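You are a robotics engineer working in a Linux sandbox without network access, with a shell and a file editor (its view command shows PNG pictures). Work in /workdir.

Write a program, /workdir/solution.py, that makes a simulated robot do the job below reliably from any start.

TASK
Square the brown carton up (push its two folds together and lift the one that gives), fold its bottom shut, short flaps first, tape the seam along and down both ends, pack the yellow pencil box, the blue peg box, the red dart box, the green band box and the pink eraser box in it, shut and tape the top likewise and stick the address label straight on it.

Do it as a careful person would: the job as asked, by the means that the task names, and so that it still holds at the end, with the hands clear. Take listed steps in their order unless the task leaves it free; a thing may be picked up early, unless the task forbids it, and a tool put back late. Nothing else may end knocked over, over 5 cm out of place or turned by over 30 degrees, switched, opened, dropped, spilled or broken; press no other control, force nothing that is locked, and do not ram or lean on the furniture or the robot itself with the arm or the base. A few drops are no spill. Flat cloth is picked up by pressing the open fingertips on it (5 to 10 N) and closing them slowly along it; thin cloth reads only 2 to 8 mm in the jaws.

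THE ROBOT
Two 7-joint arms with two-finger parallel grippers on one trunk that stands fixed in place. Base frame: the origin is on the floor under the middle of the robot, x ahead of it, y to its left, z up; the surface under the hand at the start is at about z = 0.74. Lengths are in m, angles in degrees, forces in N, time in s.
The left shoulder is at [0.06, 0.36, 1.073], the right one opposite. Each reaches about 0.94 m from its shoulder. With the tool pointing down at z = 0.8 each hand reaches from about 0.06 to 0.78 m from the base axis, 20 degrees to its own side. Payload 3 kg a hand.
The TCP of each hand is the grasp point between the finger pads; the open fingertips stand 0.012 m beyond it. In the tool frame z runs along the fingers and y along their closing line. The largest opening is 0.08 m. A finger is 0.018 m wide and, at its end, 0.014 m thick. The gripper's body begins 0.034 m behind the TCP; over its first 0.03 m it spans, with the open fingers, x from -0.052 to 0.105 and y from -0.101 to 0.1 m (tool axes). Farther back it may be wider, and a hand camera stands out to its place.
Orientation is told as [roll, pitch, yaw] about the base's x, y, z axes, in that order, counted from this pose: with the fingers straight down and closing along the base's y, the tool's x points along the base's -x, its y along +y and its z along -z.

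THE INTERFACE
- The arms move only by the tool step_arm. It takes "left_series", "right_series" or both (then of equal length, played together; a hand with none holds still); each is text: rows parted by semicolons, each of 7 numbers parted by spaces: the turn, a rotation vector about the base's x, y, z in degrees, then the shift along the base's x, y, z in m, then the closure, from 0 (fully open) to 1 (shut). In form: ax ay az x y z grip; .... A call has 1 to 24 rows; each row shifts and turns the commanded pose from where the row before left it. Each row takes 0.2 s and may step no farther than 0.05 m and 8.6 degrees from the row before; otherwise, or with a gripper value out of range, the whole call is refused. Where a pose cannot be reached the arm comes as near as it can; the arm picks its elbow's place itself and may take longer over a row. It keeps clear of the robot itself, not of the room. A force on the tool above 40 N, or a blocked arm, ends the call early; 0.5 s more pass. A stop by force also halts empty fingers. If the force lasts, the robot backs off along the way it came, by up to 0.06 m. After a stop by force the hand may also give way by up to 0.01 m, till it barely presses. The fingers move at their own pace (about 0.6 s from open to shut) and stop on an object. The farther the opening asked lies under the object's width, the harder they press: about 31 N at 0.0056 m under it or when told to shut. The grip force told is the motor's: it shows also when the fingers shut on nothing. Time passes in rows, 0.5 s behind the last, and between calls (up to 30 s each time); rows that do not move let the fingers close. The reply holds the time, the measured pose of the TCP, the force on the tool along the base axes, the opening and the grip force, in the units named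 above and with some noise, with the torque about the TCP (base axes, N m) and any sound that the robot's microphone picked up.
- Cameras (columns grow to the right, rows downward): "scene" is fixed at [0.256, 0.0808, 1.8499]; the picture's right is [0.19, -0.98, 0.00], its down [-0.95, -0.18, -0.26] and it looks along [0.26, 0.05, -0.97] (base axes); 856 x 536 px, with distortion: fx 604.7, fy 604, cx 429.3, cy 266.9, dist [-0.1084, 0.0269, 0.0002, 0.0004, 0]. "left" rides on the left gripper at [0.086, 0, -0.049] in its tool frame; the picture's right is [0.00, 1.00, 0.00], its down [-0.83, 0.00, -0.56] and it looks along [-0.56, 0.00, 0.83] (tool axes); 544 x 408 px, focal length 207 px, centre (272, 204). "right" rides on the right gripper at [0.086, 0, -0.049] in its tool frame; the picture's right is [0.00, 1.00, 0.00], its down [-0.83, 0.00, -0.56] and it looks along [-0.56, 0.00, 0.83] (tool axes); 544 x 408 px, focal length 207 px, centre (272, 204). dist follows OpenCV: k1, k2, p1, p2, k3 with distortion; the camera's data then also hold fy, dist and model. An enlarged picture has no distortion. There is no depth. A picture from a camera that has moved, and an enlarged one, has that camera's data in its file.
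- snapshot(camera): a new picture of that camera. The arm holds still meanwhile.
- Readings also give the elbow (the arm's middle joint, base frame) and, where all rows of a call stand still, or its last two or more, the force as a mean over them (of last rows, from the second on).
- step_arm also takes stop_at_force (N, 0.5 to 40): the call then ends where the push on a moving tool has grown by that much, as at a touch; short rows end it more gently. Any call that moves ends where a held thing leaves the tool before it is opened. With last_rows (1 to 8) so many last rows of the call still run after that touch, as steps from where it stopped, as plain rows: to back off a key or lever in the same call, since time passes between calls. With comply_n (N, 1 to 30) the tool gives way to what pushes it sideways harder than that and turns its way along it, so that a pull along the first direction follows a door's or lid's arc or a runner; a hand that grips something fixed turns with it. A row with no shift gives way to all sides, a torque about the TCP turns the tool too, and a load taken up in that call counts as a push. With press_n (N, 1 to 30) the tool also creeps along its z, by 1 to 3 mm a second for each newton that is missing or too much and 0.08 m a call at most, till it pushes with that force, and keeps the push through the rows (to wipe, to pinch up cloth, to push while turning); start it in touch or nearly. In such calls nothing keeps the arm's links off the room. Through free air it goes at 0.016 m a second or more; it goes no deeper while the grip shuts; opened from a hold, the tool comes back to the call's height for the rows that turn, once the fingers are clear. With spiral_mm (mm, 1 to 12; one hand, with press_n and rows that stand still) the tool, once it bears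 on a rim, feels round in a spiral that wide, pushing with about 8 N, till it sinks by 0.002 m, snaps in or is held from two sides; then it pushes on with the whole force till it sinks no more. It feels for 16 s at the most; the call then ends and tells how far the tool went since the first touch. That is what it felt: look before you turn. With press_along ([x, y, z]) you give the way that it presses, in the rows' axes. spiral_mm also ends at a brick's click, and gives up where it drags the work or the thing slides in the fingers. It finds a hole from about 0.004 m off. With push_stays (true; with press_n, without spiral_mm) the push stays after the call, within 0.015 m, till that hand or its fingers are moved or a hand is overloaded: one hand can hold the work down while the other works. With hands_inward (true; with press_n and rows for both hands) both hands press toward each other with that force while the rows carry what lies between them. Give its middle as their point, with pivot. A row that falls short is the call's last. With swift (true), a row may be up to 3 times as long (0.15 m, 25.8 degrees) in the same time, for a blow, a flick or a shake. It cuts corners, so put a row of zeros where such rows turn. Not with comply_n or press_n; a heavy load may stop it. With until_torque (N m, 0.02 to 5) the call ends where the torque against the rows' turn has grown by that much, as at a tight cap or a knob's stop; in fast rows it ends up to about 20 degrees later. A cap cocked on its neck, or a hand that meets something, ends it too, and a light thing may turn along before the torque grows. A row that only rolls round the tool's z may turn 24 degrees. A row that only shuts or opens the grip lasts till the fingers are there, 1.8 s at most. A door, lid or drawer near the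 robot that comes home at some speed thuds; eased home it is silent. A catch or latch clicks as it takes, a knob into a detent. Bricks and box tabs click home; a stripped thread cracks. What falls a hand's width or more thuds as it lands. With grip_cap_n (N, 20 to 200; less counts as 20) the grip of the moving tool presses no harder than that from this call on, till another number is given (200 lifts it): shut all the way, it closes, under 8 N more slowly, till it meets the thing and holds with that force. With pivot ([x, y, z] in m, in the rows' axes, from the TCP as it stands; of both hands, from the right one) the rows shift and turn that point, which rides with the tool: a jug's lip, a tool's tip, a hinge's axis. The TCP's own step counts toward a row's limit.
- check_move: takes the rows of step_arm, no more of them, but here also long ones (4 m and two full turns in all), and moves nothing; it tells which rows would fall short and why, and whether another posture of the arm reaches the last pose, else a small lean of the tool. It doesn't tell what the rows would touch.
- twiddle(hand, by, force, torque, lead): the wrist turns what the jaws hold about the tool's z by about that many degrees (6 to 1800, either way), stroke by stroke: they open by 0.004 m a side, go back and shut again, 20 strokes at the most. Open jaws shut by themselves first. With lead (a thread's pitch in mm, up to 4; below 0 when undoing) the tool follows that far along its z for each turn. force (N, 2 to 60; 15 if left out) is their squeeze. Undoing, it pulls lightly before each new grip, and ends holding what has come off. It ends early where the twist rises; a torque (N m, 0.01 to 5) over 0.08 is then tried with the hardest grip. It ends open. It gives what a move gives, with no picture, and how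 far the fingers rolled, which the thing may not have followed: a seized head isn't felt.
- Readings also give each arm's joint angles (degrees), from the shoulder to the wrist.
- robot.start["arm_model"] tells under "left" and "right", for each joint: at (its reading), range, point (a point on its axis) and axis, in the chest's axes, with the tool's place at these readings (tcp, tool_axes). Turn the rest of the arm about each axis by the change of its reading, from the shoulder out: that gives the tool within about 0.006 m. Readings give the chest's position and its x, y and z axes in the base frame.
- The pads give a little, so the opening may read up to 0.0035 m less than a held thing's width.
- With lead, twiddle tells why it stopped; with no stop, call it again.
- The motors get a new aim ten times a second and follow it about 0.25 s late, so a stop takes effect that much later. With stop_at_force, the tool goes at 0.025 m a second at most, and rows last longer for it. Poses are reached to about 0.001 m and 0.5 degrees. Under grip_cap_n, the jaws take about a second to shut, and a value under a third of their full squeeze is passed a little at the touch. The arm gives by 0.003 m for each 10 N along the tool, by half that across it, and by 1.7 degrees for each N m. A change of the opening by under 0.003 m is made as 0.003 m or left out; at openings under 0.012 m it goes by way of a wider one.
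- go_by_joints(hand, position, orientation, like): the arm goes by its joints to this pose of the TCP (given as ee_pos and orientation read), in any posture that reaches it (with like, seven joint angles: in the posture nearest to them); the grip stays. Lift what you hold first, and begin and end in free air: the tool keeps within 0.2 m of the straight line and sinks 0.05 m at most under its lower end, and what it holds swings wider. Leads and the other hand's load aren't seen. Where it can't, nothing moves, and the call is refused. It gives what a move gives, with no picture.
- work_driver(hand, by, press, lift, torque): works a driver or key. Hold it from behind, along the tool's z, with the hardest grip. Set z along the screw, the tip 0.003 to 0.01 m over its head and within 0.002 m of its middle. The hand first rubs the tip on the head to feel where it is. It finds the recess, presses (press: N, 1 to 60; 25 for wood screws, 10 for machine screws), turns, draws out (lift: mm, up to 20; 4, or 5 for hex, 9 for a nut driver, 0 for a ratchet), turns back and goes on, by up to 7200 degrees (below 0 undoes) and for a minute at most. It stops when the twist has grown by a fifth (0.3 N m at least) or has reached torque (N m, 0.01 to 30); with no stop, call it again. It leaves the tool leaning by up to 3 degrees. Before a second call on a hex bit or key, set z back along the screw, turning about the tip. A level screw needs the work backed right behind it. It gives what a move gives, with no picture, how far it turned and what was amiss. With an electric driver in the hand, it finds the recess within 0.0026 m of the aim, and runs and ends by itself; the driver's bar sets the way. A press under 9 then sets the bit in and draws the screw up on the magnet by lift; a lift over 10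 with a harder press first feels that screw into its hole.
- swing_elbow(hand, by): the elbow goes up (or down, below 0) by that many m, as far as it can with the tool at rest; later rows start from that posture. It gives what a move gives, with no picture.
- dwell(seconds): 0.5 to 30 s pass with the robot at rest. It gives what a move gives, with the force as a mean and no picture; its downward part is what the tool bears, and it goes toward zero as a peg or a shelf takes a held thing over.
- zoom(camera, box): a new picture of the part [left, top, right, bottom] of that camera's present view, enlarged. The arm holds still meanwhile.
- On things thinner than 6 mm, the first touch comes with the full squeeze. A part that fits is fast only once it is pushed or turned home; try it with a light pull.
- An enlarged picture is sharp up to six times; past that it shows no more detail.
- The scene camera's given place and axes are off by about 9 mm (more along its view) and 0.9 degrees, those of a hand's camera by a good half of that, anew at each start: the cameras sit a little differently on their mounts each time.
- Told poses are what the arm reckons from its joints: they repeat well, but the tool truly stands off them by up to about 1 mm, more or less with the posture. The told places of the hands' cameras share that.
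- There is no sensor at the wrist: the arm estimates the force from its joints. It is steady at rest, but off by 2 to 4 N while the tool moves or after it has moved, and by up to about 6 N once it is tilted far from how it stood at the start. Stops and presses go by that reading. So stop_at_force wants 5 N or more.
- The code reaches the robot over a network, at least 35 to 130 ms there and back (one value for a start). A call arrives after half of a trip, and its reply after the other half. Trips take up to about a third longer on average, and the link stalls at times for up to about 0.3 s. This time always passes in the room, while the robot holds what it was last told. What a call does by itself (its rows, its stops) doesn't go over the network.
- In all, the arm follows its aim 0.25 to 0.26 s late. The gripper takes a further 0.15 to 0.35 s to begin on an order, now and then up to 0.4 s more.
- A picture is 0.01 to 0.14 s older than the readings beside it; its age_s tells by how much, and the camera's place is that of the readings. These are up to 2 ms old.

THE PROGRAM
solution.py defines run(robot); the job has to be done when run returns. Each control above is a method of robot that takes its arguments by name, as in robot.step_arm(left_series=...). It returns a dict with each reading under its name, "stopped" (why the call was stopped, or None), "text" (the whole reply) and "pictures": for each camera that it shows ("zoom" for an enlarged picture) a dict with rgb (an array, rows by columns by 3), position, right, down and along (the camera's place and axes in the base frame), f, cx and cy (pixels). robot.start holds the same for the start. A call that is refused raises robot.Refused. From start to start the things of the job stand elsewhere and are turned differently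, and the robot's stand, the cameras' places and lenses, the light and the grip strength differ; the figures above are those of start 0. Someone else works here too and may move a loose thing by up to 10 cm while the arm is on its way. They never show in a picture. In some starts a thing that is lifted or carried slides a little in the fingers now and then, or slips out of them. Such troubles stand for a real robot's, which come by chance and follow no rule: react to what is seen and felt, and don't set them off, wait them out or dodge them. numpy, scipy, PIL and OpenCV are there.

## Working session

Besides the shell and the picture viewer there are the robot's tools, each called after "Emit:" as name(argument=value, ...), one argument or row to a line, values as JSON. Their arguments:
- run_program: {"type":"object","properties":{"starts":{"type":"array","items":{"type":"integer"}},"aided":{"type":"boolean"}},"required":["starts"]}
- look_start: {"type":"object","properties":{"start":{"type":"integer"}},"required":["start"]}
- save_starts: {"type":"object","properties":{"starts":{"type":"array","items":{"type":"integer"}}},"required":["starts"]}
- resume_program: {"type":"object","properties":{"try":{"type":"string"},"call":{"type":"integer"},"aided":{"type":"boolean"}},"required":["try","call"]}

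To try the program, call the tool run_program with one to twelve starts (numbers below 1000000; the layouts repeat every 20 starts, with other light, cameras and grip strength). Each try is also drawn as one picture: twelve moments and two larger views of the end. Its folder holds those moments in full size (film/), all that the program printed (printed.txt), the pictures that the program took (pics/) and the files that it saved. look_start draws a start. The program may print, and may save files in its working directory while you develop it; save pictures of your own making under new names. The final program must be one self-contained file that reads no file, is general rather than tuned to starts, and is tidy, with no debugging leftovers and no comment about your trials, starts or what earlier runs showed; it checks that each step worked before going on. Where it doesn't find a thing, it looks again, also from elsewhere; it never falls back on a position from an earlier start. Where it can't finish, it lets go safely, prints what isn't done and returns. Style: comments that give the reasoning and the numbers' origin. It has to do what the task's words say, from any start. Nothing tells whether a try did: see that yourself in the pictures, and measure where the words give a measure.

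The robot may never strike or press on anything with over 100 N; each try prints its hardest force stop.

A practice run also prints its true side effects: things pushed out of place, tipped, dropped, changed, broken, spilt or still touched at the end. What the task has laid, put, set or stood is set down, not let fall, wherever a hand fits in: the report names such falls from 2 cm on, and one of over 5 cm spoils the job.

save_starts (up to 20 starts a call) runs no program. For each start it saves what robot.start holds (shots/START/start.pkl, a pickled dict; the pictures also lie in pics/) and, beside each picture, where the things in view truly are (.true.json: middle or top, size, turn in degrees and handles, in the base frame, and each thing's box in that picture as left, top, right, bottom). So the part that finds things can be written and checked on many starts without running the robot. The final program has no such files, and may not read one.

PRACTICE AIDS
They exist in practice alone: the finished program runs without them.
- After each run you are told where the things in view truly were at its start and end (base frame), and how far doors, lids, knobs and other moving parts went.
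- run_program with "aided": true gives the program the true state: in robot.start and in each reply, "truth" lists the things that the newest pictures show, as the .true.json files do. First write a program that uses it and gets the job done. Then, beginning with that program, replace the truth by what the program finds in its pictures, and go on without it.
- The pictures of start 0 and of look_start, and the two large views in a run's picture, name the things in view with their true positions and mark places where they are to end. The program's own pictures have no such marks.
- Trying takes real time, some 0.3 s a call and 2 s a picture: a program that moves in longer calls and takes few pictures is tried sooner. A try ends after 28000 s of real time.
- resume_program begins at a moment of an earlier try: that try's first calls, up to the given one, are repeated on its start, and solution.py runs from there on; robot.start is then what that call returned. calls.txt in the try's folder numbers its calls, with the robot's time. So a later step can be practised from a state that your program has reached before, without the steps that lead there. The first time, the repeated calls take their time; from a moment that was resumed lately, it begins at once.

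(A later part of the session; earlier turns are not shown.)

```bash
cd /workdir; sed -n 260,500p dev/vision.py; cat dev/run.py dev/tbox.py
```

```text
        self.robot = robot
        self.cameras = {"left": Camera(), "right": Camera()}

    def look(self, arm, point=None, size=None):
        """The whole picture, or an enlarged part that is size wide at point."""
        if point is None:
            picture = self.robot.snapshot(camera=arm.name)["pictures"][arm.name]
        else:
            d = ((point - arm.measured[0]) @ arm.measured[1] - CAMERA_PLACE) @ CAMERA_AXES
            half = PICTURE / 2 * min(1, FOCAL * size / d[2] / PICTURE[0])
            middle = np.clip(PICTURE / 2 + FOCAL * d[:2] / d[2], half, PICTURE - half)
            box = np.r_[middle - half, middle + half].round().astype(int).tolist()
            picture = self.robot.zoom(camera=arm.name, box=box)["pictures"]["zoom"]
        return View(arm, picture, self.cameras[arm.name])

    def calibrate(self, views):
        """Learn each camera's colours from the table, and its mount from matching spots and the flat carton."""
        for view in views[::len(views) // 2]:
            points = grid(np.arange(0.38, 0.65, 0.005), np.arange(-0.4, 0.5, 0.005), (TABLE,))
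            hues = sample(view.raw_hues, view.pixels(points[view.shows(points)]))
            # Wood and card are the yellowest of the large things, and of the two the wood is the cooler.
            view.camera.wood = np.percentile(hues[np.abs(hues[:, 1] - np.percentile(hues[:, 1], 70)) < 0.07], 25, axis=0)
        pairs, flat = [Pair(a, b) for a, b in combinations(views, 2)], Carton(0.48, -0.03, 0, 88, FLAT)
        self.settle([], flat, (12, 4, 1.5), pairs)
        flat = self.place(views[0], flat, 0.15, range(-180, 180, 4))[0]
        flat = self.settle(views[:1], flat, (5, 3))
        return self.settle(views, flat, (4, 3, 2, 2), pairs)

    def place(self, view, guess, far, turns, skews=(0,)):
        """For each turn and skew the carton's best place up to far from the guess, the best fits first."""
        step = far ** 0.6 / 45
        steps = step * np.arange(-round(far / step), round(far / step) + 1)
        shifts, fits = grid(steps, steps, (0,)), []
        for turn, skew, _ in grid(turns, skews, (0,)):
            carton = guess.but(yaw=wrap(guess.yaw + turn), skew=guess.skew + skew)
            score = (Outline(view, carton.slabs(), 0.012).support(shifts, far > 0.05) - CHANCE).sum(1)
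            dx, dy, _ = shifts[score.argmax()]
            fits.append((score.max(), carton.but(x=carton.x + dx, y=carton.y + dy)))
        return [carton for _, carton in sorted(fits, key=lambda fit: -fit[0])]

    def settle(self, views, carton, reaches, pairs=()):
        """Bring the carton's edges onto those in the views; given pairs, adjust the cameras' mounts with it."""
        cameras = list(self.cameras.values()) if pairs else []
        # How far each number may be off; that counts only where the edges say little. Flaps that
        # are folded right down cannot move, and they leave the carton no skew.
        bends = (carton.flaps[0] < 80) * float(carton.stance != FLAT)
        loose = vec(0.01, 0.01, 5, 5 * bends.min(), *bends, *MOUNT_ERROR * len(cameras))
        usual = vec(carton.x, carton.y, carton.yaw, carton.skew, *carton.flaps[0], *np.zeros(6 * len(cameras)))
        off = vec(*np.zeros(8), *np.ravel([camera.mount / MOUNT_ERROR for camera in cameras]))

        def model(off):
            x = usual + off * loose
            return (carton.but(x=x[0], y=x[1], yaw=x[2], skew=x[3], flaps=[x[4:8], carton.flaps[1]]),
                    dict(zip(cameras, x[8:].reshape(-1, 6))))

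        def misses(off):
            fitted, mounts = model(off)
            slabs = fitted.slabs()
            return np.concatenate([outline.misses(slabs, mounts.get(outline.view.camera)) for outline in outlines]
                                  + [pair.misses(mounts) for pair in pairs] + [0.3 * off])

        for reach in reaches:
            outlines = [Outline(view, model(off)[0].slabs(), 0.005).snap(reach) for view in views]
            off = least_squares(misses, off, loss="cauchy", f_scale=reach / 4, max_nfev=15).x
            for camera, mount in model(off)[1].items():
                camera.mount = mount
        return model(off)[0]

    def carton(self, view, guesses):
        """The carton near the first guess, or else wherever any guess fits best; and how well it fits."""
        def score(carton):
            return (Outline(view, carton.slabs()).support() - CHANCE).sum()

        def refined(carton):
            return self.settle([view], self.place(view, carton, 0.004, (-0.5, 0, 0.5), 1.5 * skews)[0], (2.5, 2))

        best = (None, 0)
        for guess, wide in [(guesses[0], False)] + [(guess, True) for guess in guesses]:
            shut = guess.flaps.max() > 80
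            skews = vec(0) if shut or guess.skew > 80 else vec(-1, 0, 1)
            carton = guess.but(skew=0) if shut else guess
            if wide:
                carton = self.place(view, carton, 0.13, range(-60, 61, 4), 8 * skews)[0]
            rivals = self.place(view, carton, 0.02, np.arange(-7.5, 8, 1.5), np.unique(np.add.outer(9 * skews, 3 * skews)))[:3]
            for side in np.flatnonzero((guess.flaps[0] > 20) & (guess.flaps[0] < 80)):
                angle = max(np.arange(-4, 80, 2), key=lambda a: score(rivals[0].folded(side, a)))
                rivals = [rival.folded(side, angle) for rival in rivals]
            carton = max(map(refined, rivals), key=score)
            best = max(best, (carton, Outline(view, carton.slabs()).support().mean()), key=lambda found: found[1])
            if best[1] > SURE:
                break
        return best

    def bounds(self, views):
        """From a chart of the table: y of the wall, x of the leaflet's foot, and the spots that the tray covers."""
        xs, ys = np.arange(0.3, 0.95, 0.005), np.arange(-0.12, 0.8, 0.005)
        spots = grid(xs, ys, (TABLE,))
        seen = np.ma.masked_all((len(views), len(spots), 2))
        for k, view in enumerate(views):
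            shown = view.shows(spots)
            seen[k, shown] = sample(np.dstack([view.tint.real, view.tint.imag]), view.pixels(spots[shown]))
        # The median leaves out what stands over the table, as that covers other spots in each view.
        tint = (np.ma.median(seen, 0).filled(9) @ (1, 1j)).reshape(len(xs), len(ys))

        def solid(mask):
            return cv2.morphologyEx(mask.astype(np.uint8), cv2.MORPH_OPEN, np.ones((3, 3))) > 0

        x, y, _ = spots.T.reshape(3, *tint.shape)
        wood = solid(np.abs(tint - WOOD_TINT) < 0.09) & (x > 0.42)
        wall = np.median([ys[row].max() for row in wood if row.any()] or [0.51])  # it rises from the table's left edge
        white = solid(np.abs(tint) < 0.08) & (x > 0.58) & (y < wall - 0.02)
        count, parts, sizes, _ = cv2.connectedComponentsWithStats(white.astype(np.uint8))
        leaflet = x[parts == 1 + sizes[1:, cv2.CC_STAT_AREA].argmax()].min() - 0.005 if count > 1 else 0.62
        tray = solid(np.abs(tint - TRAY_TINT) < 0.07) & (y > 0.1) & (y < wall - 0.01) & (x > 0.34)
        return wall, leaflet, spots[tray.ravel()]

    def gun(self, view):
        """The spot to grip the gun by, and the ways toward its head and out of its hub.

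        It lies on its plate, but after a fall it may lean on something or stand on its roll.
        """
        fits = [(0.0045, None)]
        for handle, hub in permutations(view.patches(view.tinted(*GUN_TINT), TABLE + 0.04, 0.0012, 0.01), 2):
            ahead, usual = hub[1] - handle[1], GUN_RED[1].mean(0) - GUN_RED[0].mean(0)
            if abs(np.linalg.norm(ahead) - np.linalg.norm(usual)) > 0.05:
                continue
            yaw = bearing(ahead) - bearing(usual)
            hulls, start = [handle[0], hub[0]], (*(handle[1] + heading(yaw) * 0.05)[:2], yaw)
            x, miss = view.fit(hulls, [shape + Z * GUN_MIDDLE for shape in GUN_RED], start)
            fits.append((miss, (vec(*x[:2], GUN_MIDDLE), heading(x[2]), Z)))
            for roll in (-80, -40, 0, 40, 80) if miss > 0.0012 else ():
                x, miss = view.fit(hulls, GUN_RED, (*start, GUN_MIDDLE + 0.02, 0, roll))
                grip, nose, out = placed(np.array([(0, 0, 0), X, Z]), *x)
                if -0.02 < grip[2] - TABLE < 0.1 and abs(x[4]) < 42 and (view.eye()[0] - grip) @ (out - grip) > 0 and (out - grip)[2] < cos(5):
                    fits.append((miss + 0.0007, (grip, nose - grip, out - grip)))  # a freer fit is always a little better
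        self.miss = min(fits, key=lambda fit: fit[0])[0]  # DEV
        return min(fits, key=lambda fit: fit[0])[1]

    def box(self, view, name):
        """A box's middle, the way of its length and its size as it lies, on any of its faces."""
        (a, b, c), (hue, least), _ = BOXES[name]
        warmer = hue + 0.13 * wrap(np.angle(WOOD_TINT, deg=True) - hue)  # its shaded sides are lit by the table
        fits = []
        for colour in ((hue, least), (warmer, least, 29)):
            for hull, middle in view.patches(view.tinted(*colour), TABLE + 0.02, 0.6 * b * c, 3 * a * b)[:3]:
                pixel = np.linalg.norm(middle - view.eye()[0]) / view.f
                # After a slip it may lie on its side or on another box, but a poor fit is the likelier reason.
                for size, base, doubt in (((a, b, c), 0.003, 0), ((a, c, b), 0.002, 0.0003), ((b, c, a), 0.002, 0.0008),
                                          ((a, b, c), 0.03, 0.0005)):
                    z = TABLE + base + size[2] / 2
                    corners = grid((-0.5, 0.5), (-0.5, 0.5), (-0.5, 0.5)) * size + Z * z
                    for yaw in (0, 60, 120):
                        x, miss = view.fit([hull], [corners], vec(*middle[:2], yaw))
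                        if miss + doubt < 0.0025 + pixel:
                            fits.append((miss + doubt, (vec(x[0], x[1], z), heading(x[2]), size)))
        self.miss = min([f[0] for f in fits] + [1])  # DEV
        return min(fits, key=lambda fit: fit[0])[1] if fits else None

    def share(self, view, spots, tint):
        """The share of the spots that show a colour."""
        return sample(view.tinted(*tint).astype(np.float32), view.pixels(spots)).mean()

    def inside(self, view, carton, name):
        """Whether a box's colour shows in the carton, over 2 cm² or more."""
        spots = grid(np.arange(-0.09, 0.09, 0.002), np.arange(-0.06, 0.06, 0.002), (-0.015,))
        return self.share(view, carton.centre + spots @ carton.axes.T, BOXES[name][1]) * 0.18 * 0.12 > 2e-4

    def gapes(self, view, carton):
        """Whether the dark inside shows through the middle of a top that should be shut."""
        spots = carton.top + grid(np.arange(-0.06, 0.03, 0.003), np.arange(-0.06, 0.06, 0.003), (0,)) @ carton.axes.T
        light = sample(blurred(view.rgb.mean(2), 2), view.pixels(spots))
        self.dark = np.percentile(light, 3) / np.percentile(light, 75)  # DEV
        return np.percentile(light, 3) < 0.4 * np.percentile(light, 75)

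    def label(self, view):
        """The middle of the label on its feeder, and the way of its length."""
        z = FEEDER_TOP
        light = blurred(view.rgb.mean(2), 0.8)
        fits = [(0.003, None)]
        corners = grid((-LABEL_LENGTH / 2, LABEL_LENGTH / 2), (-LABEL_WIDTH / 2, LABEL_WIDTH / 2), (z,))
        for level in np.percentile(light, 99.5) * vec(0.55, 0.7, 0.85):  # it is the whitest thing, but may lie in shade
            area = LABEL_LENGTH * LABEL_WIDTH
            for hull, middle in view.patches((np.abs(view.tint) < 0.11) & (light > level), z, 0.85 * area, 1.15 * area):
                for yaw in (0, 60, 120):
                    x, miss = view.fit([hull], [corners], vec(*middle[:2], yaw))
                    fits.append((miss, (vec(x[0], x[1], z), heading(wrap(x[2], 180)))))
        return min(fits, key=lambda fit: fit[0])[1]

    def label_slant(self, view, carton):
        """Degrees between the seam and the outer edge of the label on the carton's right flap."""
        s, n = np.arange(-0.04, 0.04, 0.002), np.arange(0.028, 0.072, 0.0005)  # beside the tape, which may glare
        spots = carton.top + grid(s, n, (0,)) @ carton.axes.T
        white = sample(np.abs(view.tint), view.pixels(spots)).reshape(len(s), len(n)) < 0.15
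        if white.mean() > 0.4:
            return np.degrees(np.arctan(robust_line(s, white.sum(1) * 0.0005, 0.001)[0][0]))

    def taped(self, view, spots, across):
        """Whether each spot differs from the card on both sides of it, as tape does: it is orange, or it glares."""
        tones = np.dstack([view.tint.real, view.tint.imag, 0.4 * np.log(blurred(view.rgb.mean(2), 1.2) + 4)])
        seen = sample(tones, view.pixels(spots + across * vec(-0.01, 0.01, -0.042, 0.042)[:, None, None]))
        return np.linalg.norm(seen[:2] - seen[2:], axis=2).min(0) > 0.055  # bare card varies by up to 0.03

    def handle(self, view):
        """The held gun's handle in tool axes: x of its front end (NaN if hidden), z of its back, and its slope.

        It runs up the middle of the picture, and its width in each row tells how near it is.
        """
        r, g, b = np.moveaxis(blurred(view.rgb, 1), 2, 0)
        slope, rows = np.gradient(cv2.blur(r - (g + b) / 2, (1, 5)), axis=1), np.arange(4, 290, 2)
        edges = []
        for k in (1, -1):
            columns = 150 + (k * slope[rows, 150:394]).argmax(1)
            before, here, after = (slope[rows, columns + d] for d in (-1, 0, 1))
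            line, share = robust_line(rows, columns + 0.5 + (after - before) / (4 * here - 2 * before - 2 * after + 1e-9), 1)
            if share < 0.4:
                return None
            edges.append(np.c_[np.polyval(line, rows), rows])
        if (edges[1] - edges[0])[:, 0].min() < 35:
            return None
        P, R = view.tool
        place = (view.eye()[0] - P) @ R
        left, right = (view.rays(edge) @ R for edge in edges)
        spine = place + (left + right) / 2 * (GUN_HANDLE / (right - left)[:, 1:2])
        slope, height = np.polyfit(spine[:, 0], spine[:, 2], 1)
        height -= 0.01  # its rounded back stands so far over its widest part
        # Its end is grey, and the roll behind it is yellowish.
        rows = np.arange(310, 408)
        columns = np.polyval(np.polyfit(edges[0][:, 1], (edges[0] + edges[1])[:, 0] / 2, 1), rows).round().astype(int)
        tone = np.log([np.mean([c[rows, np.clip(columns + d, 0, 543)] for d in range(-15, 16)], 0) + 4 for c in (g, b)])
        step = (tone[0] - tone[1])[4:] - (tone[0] - tone[1])[:-4]
        row = 2 + step.argmax()
        ray = view.rays(vec(columns[row], rows[row])) @ R
        end = place[0] + ray[0] * (height + slope * place[0] - place[2]) / (ray[2] - slope * ray[0])
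        return vec(end if step.max() > 0.15 else np.nan, height, -np.degrees(np.arctan(slope)))


def run(robot):
    job = Job(robot)
    steps = job.steps()
    for i, (name, step) in enumerate(steps):
        if not job.carry_out(name, step):
            print("Not done:", "; ".join(name for name, _ in steps[i:]))
            return
    print("Done: the carton is packed, taped and labelled.")
exec(open('/workdir/dev/off.py').read())
for run in sys.argv[1:]:
    e,V=views(run); s=run[4:]+':'; E=[]; t0=time.time()
    for v in V:
        r=v.rec; name=r.get('kind')
        if name not in BOXES: continue
        for k,c in r['cams'].items(): vars(e.cameras[k]).update(c)
        t=r['truth'].get(name); b=e.box(v,name)
        if b is None: s+=f" {r['n']}-"*(t is not None); continue
        if t is None: s+=f" [{r['n']} ?{f3(b[0]*1e3,0)}]"; continue
        d=(b[0]-t['centre'])*1e3; a=wrap(bearing(b[1])-t['yaw'],180); E.append([*d,a,e.miss*1e3])
        if np.abs(d).max()>3.5 or abs(a)>4: s+=f" [{r['n']} {name[:4]} m{e.miss*1e3:.1f} {f3(d,0)}{a:.0f}]"
    print(s,len(E),'rms',f3(np.sqrt(np.mean(np.square(E),0))),f'{time.time()-t0:.0f}s')
```

```bash
cd /workdir; sed -n 1,400p dev/job.py
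```

```text
# ---------------------------------------------------------------- the job

TIP = vec(0, 0, 0.012)  # the fingertips, in tool axes,
TIP_EDGE = vec(0.009, 0, 0.012)  # and their edge on the camera's side
OPEN, SHUT = 0.0, 1.0
WORK_Y = 0.05  # here both arms reach all round the carton, between the tray and the gun


def closure(opening):
    return float(np.clip(1 - opening / 0.08, 0, 1))


def leaning(outward, degrees, camera):
    """Tool axes of a hand that points down, its wrist leaning toward outward."""
    return tool_axes(-outward * sin(degrees) - Z * cos(degrees), camera)


def lowest_tip(R):
    """From the TCP to the lowest corner of the shut fingertips."""
    corners = grid((-0.009, 0.009), (-0.014, 0.014), (0.012,)) @ R.T
    return corners[corners[:, 2].argmin()]


def raised(pose, by):
    return (pose[0] + by * Z if np.isscalar(by) else pose[0] + by, *pose[1:])


def flap_edge(carton, side, along, degrees, radius=FLAP):
    """Point on the outer face of a flap that is folded in by degrees, radius from its crease.

    At the flap's edge it lies up to 0.002 m deep in the card: a fingertip that presses so on
    the edge leads the flap by friction, and keeps the light carton from sliding away.
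    """
    middle, way, inward, _, crease = carton.wall(side)
    if radius == FLAP:
        radius -= min(0.002, 0.0012 * cos(degrees) / max(sin(degrees), 0.01))
    return (middle + way * along + Z * crease + radius * (inward * sin(degrees) + Z * cos(degrees))
            + CARD * (Z * sin(degrees) - inward * cos(degrees)))


def tumble(before, after, clearance, steps):
    """Rigid moves (a function of a pose each) that turn the carton over, just clear of the table."""
    (c0, axes0, corners), (c1, axes1) = before, after
    moves = []
    for f in np.linspace(0, 1, steps):
        Q = Rotation.from_rotvec(turn_between(axes0, axes1) * f, degrees=True).as_matrix()
        c = c0 + (c1 - c0) * f
        c[2] = TABLE - ((corners - c0) @ Q.T)[:, 2].min() + clearance * min(1, 4 * f, 4 * (1 - f) + 0.1)
        moves.append(lambda pose, c=c, Q=Q: (c + Q @ (pose[0] - c0), Q @ pose[1], *pose[2:]))
    return moves


class Job(Mover):
    """The steps of the job. Each looks where its things are now, acts, and checks the outcome."""

    def __init__(self, robot):
        super().__init__(robot)
        self.eyes = Eyes(robot)
        self.carton, self.others = None, ()  # as it is expected, and as it may be if a move has gone wrong
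        self.carton_view = self.work_x = self.lane = self.feeder = None
        self.gun_home = self.gun_in_hand = self.handle_at_grasp = self.box_home = self.label_axes = None
        self.strength = 20.0  # the right hand's squeeze in N: a weak one, till it has been read

    # -------- looking

    def park(self, arm):
        """Out of the other hand's way, high over its own side of the table."""
        spot = vec(0.45, -0.42 if arm is self.right else 0.32, 1.08)
        if np.linalg.norm(arm.pose[0] - spot) > 0.02:
            self.reach(arm, (spot, tool_axes(-Z, -X + 0.5 * arm.sign * Y)))

    def view(self, arm, point, side, slant, distance, size):
        """A picture of what lies round point, from that distance, slant degrees off the vertical toward side."""
        # The fingers hide what lies over 55 degrees off the tool's axis; 25 is the middle of the rest.
        R = leaning(side, slant - 25, side)
        self.reach(arm, (point + distance * (side * sin(slant) + Z * cos(slant)) - R @ CAMERA_PLACE, R))
        return self.eyes.look(arm, point, size)

    def views_round(self, arm, name, facing, slant, distance, size):
        """Pictures of where a thing was last seen, from one side after another, as far as the arm gets there."""
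        for turn in (0, -60, 60, -120, 120, 180):
            with suppress(NoWay):
                yield self.view(arm, self.seen[name], -heading(facing + turn * arm.sign), slant, distance, size)

    def search(self, arm, name, find, size, distance, facing=0):
        """Measure a thing from near by where it was last seen; if it is not there, look from farther off first."""
        def from_afar():
            with suppress(NoWay):
                self.park(arm)
                yield self.eyes.look(arm)
            for slant, turn in ((40, 0), (20, 0), (45, 30)):
                yield from self.views_round(arm, name, facing + turn, slant, distance + 0.12, 1)

        def from_near(count):
            for found in filter(None, map(find, islice(self.views_round(arm, name, facing, 20, distance, size), count))):
                moved, self.seen[name] = np.linalg.norm((found[0] - self.seen[name])[:2]), found[0]
                if moved < size / 5:
                    return found

        if found := from_near(1):
            return found
        for rough in filter(None, map(find, from_afar())):
            if enlarged := find(self.eyes.look(arm, rough[0], size)):
                self.seen[name] = enlarged[0]
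                return from_near(4) or enlarged
        raise Failed(f"the {name} is not to be seen")

    def keep(self, carton, *others):
        self.carton, self.others = carton, others
        corners = carton.corners()
        self.blocks["carton"] = (corners.min(0), corners.max(0))
        return carton

    def see_carton(self, arm, side=None, slant=25):
        """Measure the carton. A doubtful fit counts where it was expected, or where it shows from two sides."""
        expected = self.carton
        if expected.skew > 80:
            point, side, slant, distance, size = expected.centre, -X, 20, 0.3, 0.55
        elif expected.stance != STANDING:  # its open end tells the most
            point, side, slant, distance, size = expected.centre + expected.u * 0.05, -X, 45, 0.32, 0.55
        else:
            point, distance, size = vec(expected.x, expected.y, expected.corners()[:, 2].max() - 0.04), 0.25, 0.44
            side = arm.sign * expected.n if side is None else side
        earlier = [expected]
        for turn, more in ((0, 0), (35 * arm.sign, 0.04), (-35 * arm.sign, 0.08), (0, 0.12)):
            try:
                self.carton_view = self.view(arm, point, rot(Z, turn) @ side, slant, distance + more, size + 3 * more)
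            except NoWay:
                continue
            found, fit = self.eyes.carton(self.carton_view, [earlier[-1], *earlier[:-1][:1], *self.others])
            if fit > SURE or fit > LIKELY and any(found.is_near(carton, 0.012, 4) for carton in earlier):
                return self.keep(found)
            if fit > LIKELY:
                earlier.append(found)
        raise Failed(f"no {expected.stance} carton is to be seen")

    def survey(self):
        """Four pictures with each hand, well turned against each other, tell how the cameras sit and where things lie."""
        views = []
        for arm in (self.right, self.left):
            out = -arm.sign * Y
            for spot, lean, by, camera in ((vec(0.40, 0, 1.10) + out * 0.12, X, 12, -X),
                                           (vec(0.50, 0, 1.02) + out * 0.14, out, 12, out - 0.5 * X),
                                           (vec(0.46, 0, 1.04) + out * 0.10, out, 10, -out - 0.5 * X)):
                self.reach(arm, (spot, leaning(lean, by, camera)))
                views.append(self.eyes.look(arm))
            self.park(arm)
            views.append(self.eyes.look(arm))
        self.keep(self.eyes.calibrate(views))
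        self.wall, self.leaflet, tray = self.eyes.bounds(views)
        if not len(tray):
            raise Failed("the stock tray is not to be seen")
        for name in BOXES:
            found = self.eyes.box(views[-1], name) or self.eyes.box(views[-2], name)
            self.seen[name] = found[0] if found else tray.mean(0)
        right_side = {}
        for name, find in (("tape gun", self.eyes.gun), ("address label", self.eyes.label)):
            self.seen[name] = self.right.pose[0] * vec(1, 1, 0) + Z * TABLE
            right_side[name] = next(filter(None, map(find, views[:4])), None) or self.search(self.right, name, find, 0.5, 0.3)
            self.seen[name] = right_side[name][0]
        self.park(self.right)
        label, ahead = right_side["address label"]
        self.feeder = (label + ahead * FEEDER_SETBACK, ahead)
        # The flat carton is 0.34 m wide, and the gun's roll stands out 0.095 m from its handle.
        low, high = self.seen["tape gun"][1] + 0.095 + 0.17, tray[:, 1].min() - 0.015 - 0.17
        self.work_x = float(np.clip(self.carton.x, 0.47, 0.52))
        self.lane = max((low + high) / 2 + 0.005, min(high - 0.035, WORK_Y))

    # -------- squaring

    def align_flat(self):
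        """Slide the flat carton square before the robot, with room for a finger at each fold."""
        arm = self.left
        goal = Carton(self.work_x, self.lane, 0, 88, FLAT)
        for _ in range(8):
            carton = self.see_carton(arm)
            if carton.is_near(goal, 0.012, 4):
                return carton
            # Two fingertips 0.004 m deep (10 N) hold it better than the table does. They stand in line
            # with the creases, where it is equally thick under both.
            z, R = TABLE + 0.012 + TIP[2] - 0.004, rot(Z, wrap(carton.yaw, 180)) @ tool_axes(-Z, -Y)
            turn = float(np.clip(carton.yaw, -60, 60))
            start, end = (vec(carton.x, carton.y, z), R, OPEN), (vec(goal.x, goal.y, z), rot(Z, -turn) @ R, OPEN)
            self.reach(arm, [raised(start, 0.08), start, end])
            self.line(arm, raised(start, 0.014))
            self.line(arm, start, step=0.006)
            self.show("drag", arm)  # DEV
            self.line(arm, [end, end], step=0.015, turn=5)
            self.show("dragged", arm)  # DEV
            self.shift(arm, Z * 0.08)
            self.keep(goal.but(yaw=carton.yaw - turn))
        raise Failed("the flat carton does not slide into place")

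    def square(self):
        if self.carton.skew > 35:
            self.open_tube(self.align_flat())
            self.park(self.right)
            if self.see_carton(self.left).skew > 35:
                raise Failed("the carton has sprung back")

    def open_tube(self, flat):
        """Push the folds together, lift the left one, and press the tube on past square.

        The creases spring back by about 55 degrees, so it is taken to their end, 135 degrees.
        """
        e = -flat.s
        joint = vec(*(flat.centre - e * (LONG - SHORT) / 2)[:2], TABLE)  # the crease that stays on the table

        def folds(opened, rise, push, lift=0.002, slide=0.0):
            out, foot = CARD * max(sin(rise), sin(opened - rise)) - push, joint + e * slide
            # The push opens the tube only if it bears close to the seam between the layers.
            left = foot + e * (LONG * cos(rise) + out) + Z * (LONG * sin(rise) + 0.0041 + lift)
            right = foot - e * (SHORT * cos(opened - rise) + out) + Z * (SHORT * sin(opened - rise) - 0.0028 + lift)
            # The hands lean out so far that their cameras stay clear of the upper walls.
            Rl, Rr = leaning(e, max(10, min(rise, opened / 2) - 15), -e), leaning(-e, np.clip(rise - 15, 0, 56), e)
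            return {self.left: (left - Rl @ TIP_EDGE, Rl, 0.3), self.right: (right - Rr @ TIP_EDGE, Rr, 0.3)}

        def through(*states, step=0.015):
            self.rows({arm: [state[arm] for state in states] for arm in self.arms}, step=step)

        diamond = [folds(a, a / 2, 0) for a in np.linspace(32, 143, 26)[1:]]
        # As the tube springs back it is led over onto its short wall, and to the left, away from the gun.
        back = [folds(135 - 42 * f, 68 + 10 * f, 0, slide=0.09 * f) for f in np.linspace(0, 1, 9)]
        for arm in self.arms:
            self.reach(arm, [state[arm] for state in [folds(2, 0, -0.008, 0.08), folds(2, 0, 0, 0)] + diamond[::6] + back[::4]])
        self.keep(Carton(*(joint + e * 0.037)[:2], flat.yaw, 15, LYING), flat, flat.but(skew=0), flat.but(skew=64))
        through(folds(2, 0, -0.008, 0.012), step=0.04)
        through(folds(2, 0, -0.008, 0.004), step=0.008)
        through(folds(2, 0, -0.008, 0), step=0.002)  # the fingertips all but touch the table
        through(folds(2, 0, 0.01, 0), step=0.006)  # the arms give: about 24 N
        self.show("push")  # DEV
        through(folds(10, 8, 0.01, 0), step=0.01)
        through(folds(16, 14, 0.002, 0), folds(24, 16, 0.001), folds(32, 18, 0), step=0.01)
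        self.show("32")  # DEV
        try:
            through(*diamond)
        except Failed as failure:  # a fold that rides up a finger can jam there; backing off frees it
            print("!! diamond", failure)  # DEV
            apart = [np.linalg.norm(state[self.left][0] - self.left.pose[0]) for state in diamond]
            through(*diamond[np.argmin(apart):])
        self.show("143")  # DEV
        through(*back)
        self.show("back")  # DEV
        self.shift(self.right, -e * 0.035, step=0.004)
        self.shift(self.left, e * 0.035, step=0.006)
        self.rows({arm: raised(arm.pose, Z * 0.14 * (arm is self.right) - arm.sign * e * 0.05) for arm in self.arms})

    def stand_up(self, y=WORK_Y):
        """Pinch the right flap of the carton's open end, and stand it at the place of work with that end on top."""
        arm, carton = self.left, self.carton
        goal = carton.but(x=self.work_x, y=y, yaw=carton.skew / 2 - 3, stance=STANDING)
        if carton.is_near(goal, 0.025, 12):
            return
        # Lying on a long wall, it has a short flap on the right, which is to become the far one.
        on_long_wall, u = carton.stance == FLAT, carton.u
        middle, _, inward, length, crease = carton.wall(0 if on_long_wall else 2)
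        down, axes = (-carton.m, goal.axes * vec(-1, -1, 1)) if on_long_wall else (carton.s, goal.axes)
        # The fingers slant down by 35 degrees, so that the wrist can make the whole quarter turn.
        R = tool_axes(down * sin(35) - u * cos(35), -down * cos(35) - u * sin(35))
        pinch = (middle - inward * CARD / 2 + u * (crease + FLAP - 0.008) - down * (length / 2 - 0.055), R)
        lift = 0 if carton.stance == STANDING else 0.008
        way = [move(pinch) for move in tumble((carton.centre, carton.axes, carton.corners()), (goal.centre, axes), lift, 16)]
        self.reach(arm, [raised(pinch, u * 0.06 + Z * 0.06), raised(pinch, u * 0.04)] + way[::3])
        self.line(arm, [(*raised(pinch, u * 0.04), closure(0.036)), pinch], step=0.02)
        self.jaws(arm, 0)
        self.show("pinch", arm)  # DEV
        if arm.width < 0.001:
            raise Failed("the fingers have missed the flap")
        self.keep(goal, carton)
        self.line(arm, way[1:], step=0.03)
        self.show("stood", arm)  # DEV
        self.jaws(arm, 0.03)
        self.shift(arm, Z * 0.06)
        if not self.see_carton(arm).is_near(goal, 0.025, 12):
            raise Failed("the carton does not stand where it should")

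    # -------- folding

    def fold_short_flap(self, side):
        """Lead a short flap in by its edge, to 115 degrees: it springs back to about 55."""
        arm, carton = self.left, self.carton
        start, inward, R = carton.flaps[0, side], carton.wall(side)[2], tool_axes(-Z, -carton.n)

        def at(a):
            if a <= 90:
                return flap_edge(carton, side, -0.015, a) - inward * 0.004 - R @ TIP, R, SHUT
            # Past level the tip's rear edge bears on the flap's face.
            return flap_edge(carton, side, -0.015, a, FLAP - 0.018) + inward * 0.014 - R @ TIP, R, SHUT

        self.reach(arm, [raised(at(start), 0.04), at(start), at(115)])
        self.keep(carton.folded(side, 55))
        self.line(arm, raised(at(start), 0.012))
        self.line(arm, [at(start)] + [at(a) for a in (8, 16, 28, 40, 52, 65, 78, 90, 100, 108, 115) if a > start + 4], step=0.012)
        self.show("short", arm)  # DEV
        # Back along the arc: lifted straight, the tip would drag the carton.
        self.line(arm, [at(a) for a in (100, 90, 75, 60, 45)] + [raised(at(45), 0.045)], step=0.02)

    def fold_right_flap(self):
        """The long flaps jam on short ones that stand up, so the left hand holds those down meanwhile."""
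        left, right, carton = self.left, self.right, self.carton
        n = carton.n
        hold = (carton.centre - n * 0.033 + Z * (SHORT_CREASE + 0.0135), leaning(-n, 5, -n), closure(0.07))
        R = leaning(n, 38, n)

        def at(a):
            if a <= 90 - 38:
                return flap_edge(carton, 2, -0.07, a) - R @ TIP, R, SHUT
            return flap_edge(carton, 2, -0.07, a, FLAP - 0.009 - 0.0012 * cos(a) / sin(a)) - R @ TIP_EDGE, R, SHUT

        self.reach(left, [raised(hold, 0.08), hold, raised(hold, 0.1), raised(hold, Z * 0.12 - n * 0.08)])
        self.line(left, raised(hold, 0.05))
        self.line(left, hold, step=0.01)
        self.show("held", left)  # DEV
        self.jaws(right, 0)
        self.reach(right, [raised(at(0), Z * 0.04 + n * 0.03), at(0), at(36)])
        self.keep(carton.folded(2, 45).folded([0, 1], 85), carton.folded(2, 45))
        self.line(right, raised(at(0), 0.012))
        self.line(right, [at(a) for a in (0, 8, 16, 26, 36)], step=0.01)
        self.show("36")  # DEV
        self.line(left, [raised(hold, 0.1), raised(hold, Z * 0.12 - n * 0.08)])
        self.line(right, [at(a) for a in (48, 60, 75, 90)], step=0.012)
        self.show("90", right)  # DEV
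        self.wait(2)  # the crease sets a little while it is held
        self.line(right, [at(a) for a in (75, 60, 48, 38)] + [raised(at(38), Z * 0.04 + n * 0.02)], step=0.02)
        self.shift(right, n * 0.15 + Z * 0.08)

    def fold_left_flap(self):
        arm, carton = self.left, self.carton
        R = leaning(carton.s, 12, carton.s)

        def at(a):
            return flap_edge(carton, 3, 0.08, a) - carton.n * 0.004 - R @ TIP_EDGE, R, SHUT

        self.reach(arm, [raised(at(0), 0.05), at(0), at(90)])
        self.keep(carton.folded(3, 45))
        self.line(arm, raised(at(0), 0.012))
        self.line(arm, [at(a) for a in (0, 8, 16, 28, 40, 52, 65, 78, 90)], step=0.012)
        self.show("90", arm)  # DEV
        self.wait(2)
        self.line(arm, [at(a) for a in (75, 60, 48, 38)] + [raised(at(38), 0.02)], step=0.02)
        self.shift(arm, Z * 0.05)

    def fold_shut(self):
        """Short flaps first. Each must stay at least so far in that the next can be folded over it."""
        for side, least, fold in ((1, 45, lambda: self.fold_short_flap(1)), (0, 45, lambda: self.fold_short_flap(0)),
                                  (2, 30, self.fold_right_flap), (3, 30, self.fold_left_flap)):
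            if self.carton.flaps[0, side] < least:
                fold()
                if self.see_carton(self.left).flaps[0, side] < least:
                    raise Failed("a flap does not stay folded")

    def hold_shut(self):
        """Press both long flaps down at the near end; the left hand stays there."""
        arm, carton = self.left, self.carton
        R = leaning(carton.s, 12, carton.s)
        hold = carton.top + carton.s * 0.08 - R @ TIP_EDGE
        # A fingertip on the face of each flap, so that their sideways pushes cancel.
        self.reach(arm, [(hold + Z * 0.1, R), (hold, R), (hold + Z * 0.06 - carton.n * 0.08, R)])
        self.line(arm, [(hold + Z * 0.1, R, closure(0.064)), (hold + Z * 0.06, R)])
        self.line(arm, (hold - Z * 0.005, R), step=0.006)
        self.show("shut", arm)  # DEV

    # -------- taping

    def off_feeder(self, pose):
        """How far the hand's body keeps from the label feeder, seen from above."""
        middle, ahead = self.feeder
        body = pose[0] + grid((-0.022, 0.022), np.linspace(-0.102, 0.102, 21), (-0.034,)) @ pose[1].T - middle
        outside = np.abs(body @ np.c_[ahead, np.cross(Z, ahead)]) - FEEDER_WIDTH / 2
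        return outside.max(1).min()

    def holding(self, roller, axes):
        """The right hand's pose that puts the gun's roller there; the axes have x toward its tail, y toward its roll."""
        R = axes @ self.gun_in_hand[1].T
        return roller - R @ self.gun_in_hand[0], R

    def tipped(self, roller, axes):
        """The hand's poses while the lying gun is tipped up about its nose, and then lifted.

        Held level, its weight (4 N, 0.065 m from the fingers) swings it round in a grip of under
        23 N. So it is tipped till its lever is short enough for the grip that this hand has.
        """
        nose = roller + axes @ vec(-0.012, 0, GUN_MIDDLE - TABLE)
        turns = [rot(axes[:, 1], a) for a in np.linspace(0, np.degrees(np.arccos(np.clip(self.strength / 25, 0.7, 1))), 5)]
        poses = [self.holding(nose + Q @ (roller - nose), Q @ axes) for Q in turns]
        return poses + [raised(poses[-1], 0.15)]

    def find_gun(self):
        """Find the gun. One that has fallen and stands on its roll is first tipped back toward its plate."""
        arm = self.right
        for _ in range(4):
            grip, ahead, out = self.search(arm, "tape gun", self.eyes.gun, 0.45, 0.27)
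            if out[2] > cos(52):  # tilted any farther, the hand would meet the table
                return grip, ahead, out
            hub, facing = grip + GUN_RED[1].mean(0) @ (ahead, np.cross(out, ahead), out), unit(out * vec(1, 1, 0))
            # The push rises as the tipping gun does; a level one would only slide it.
            R = leaning(facing, 28, np.cross(Z, facing) * np.sign(facing[1]))
            push = [(hub + facing * along + Z * up - R @ TIP, R, SHUT)
```

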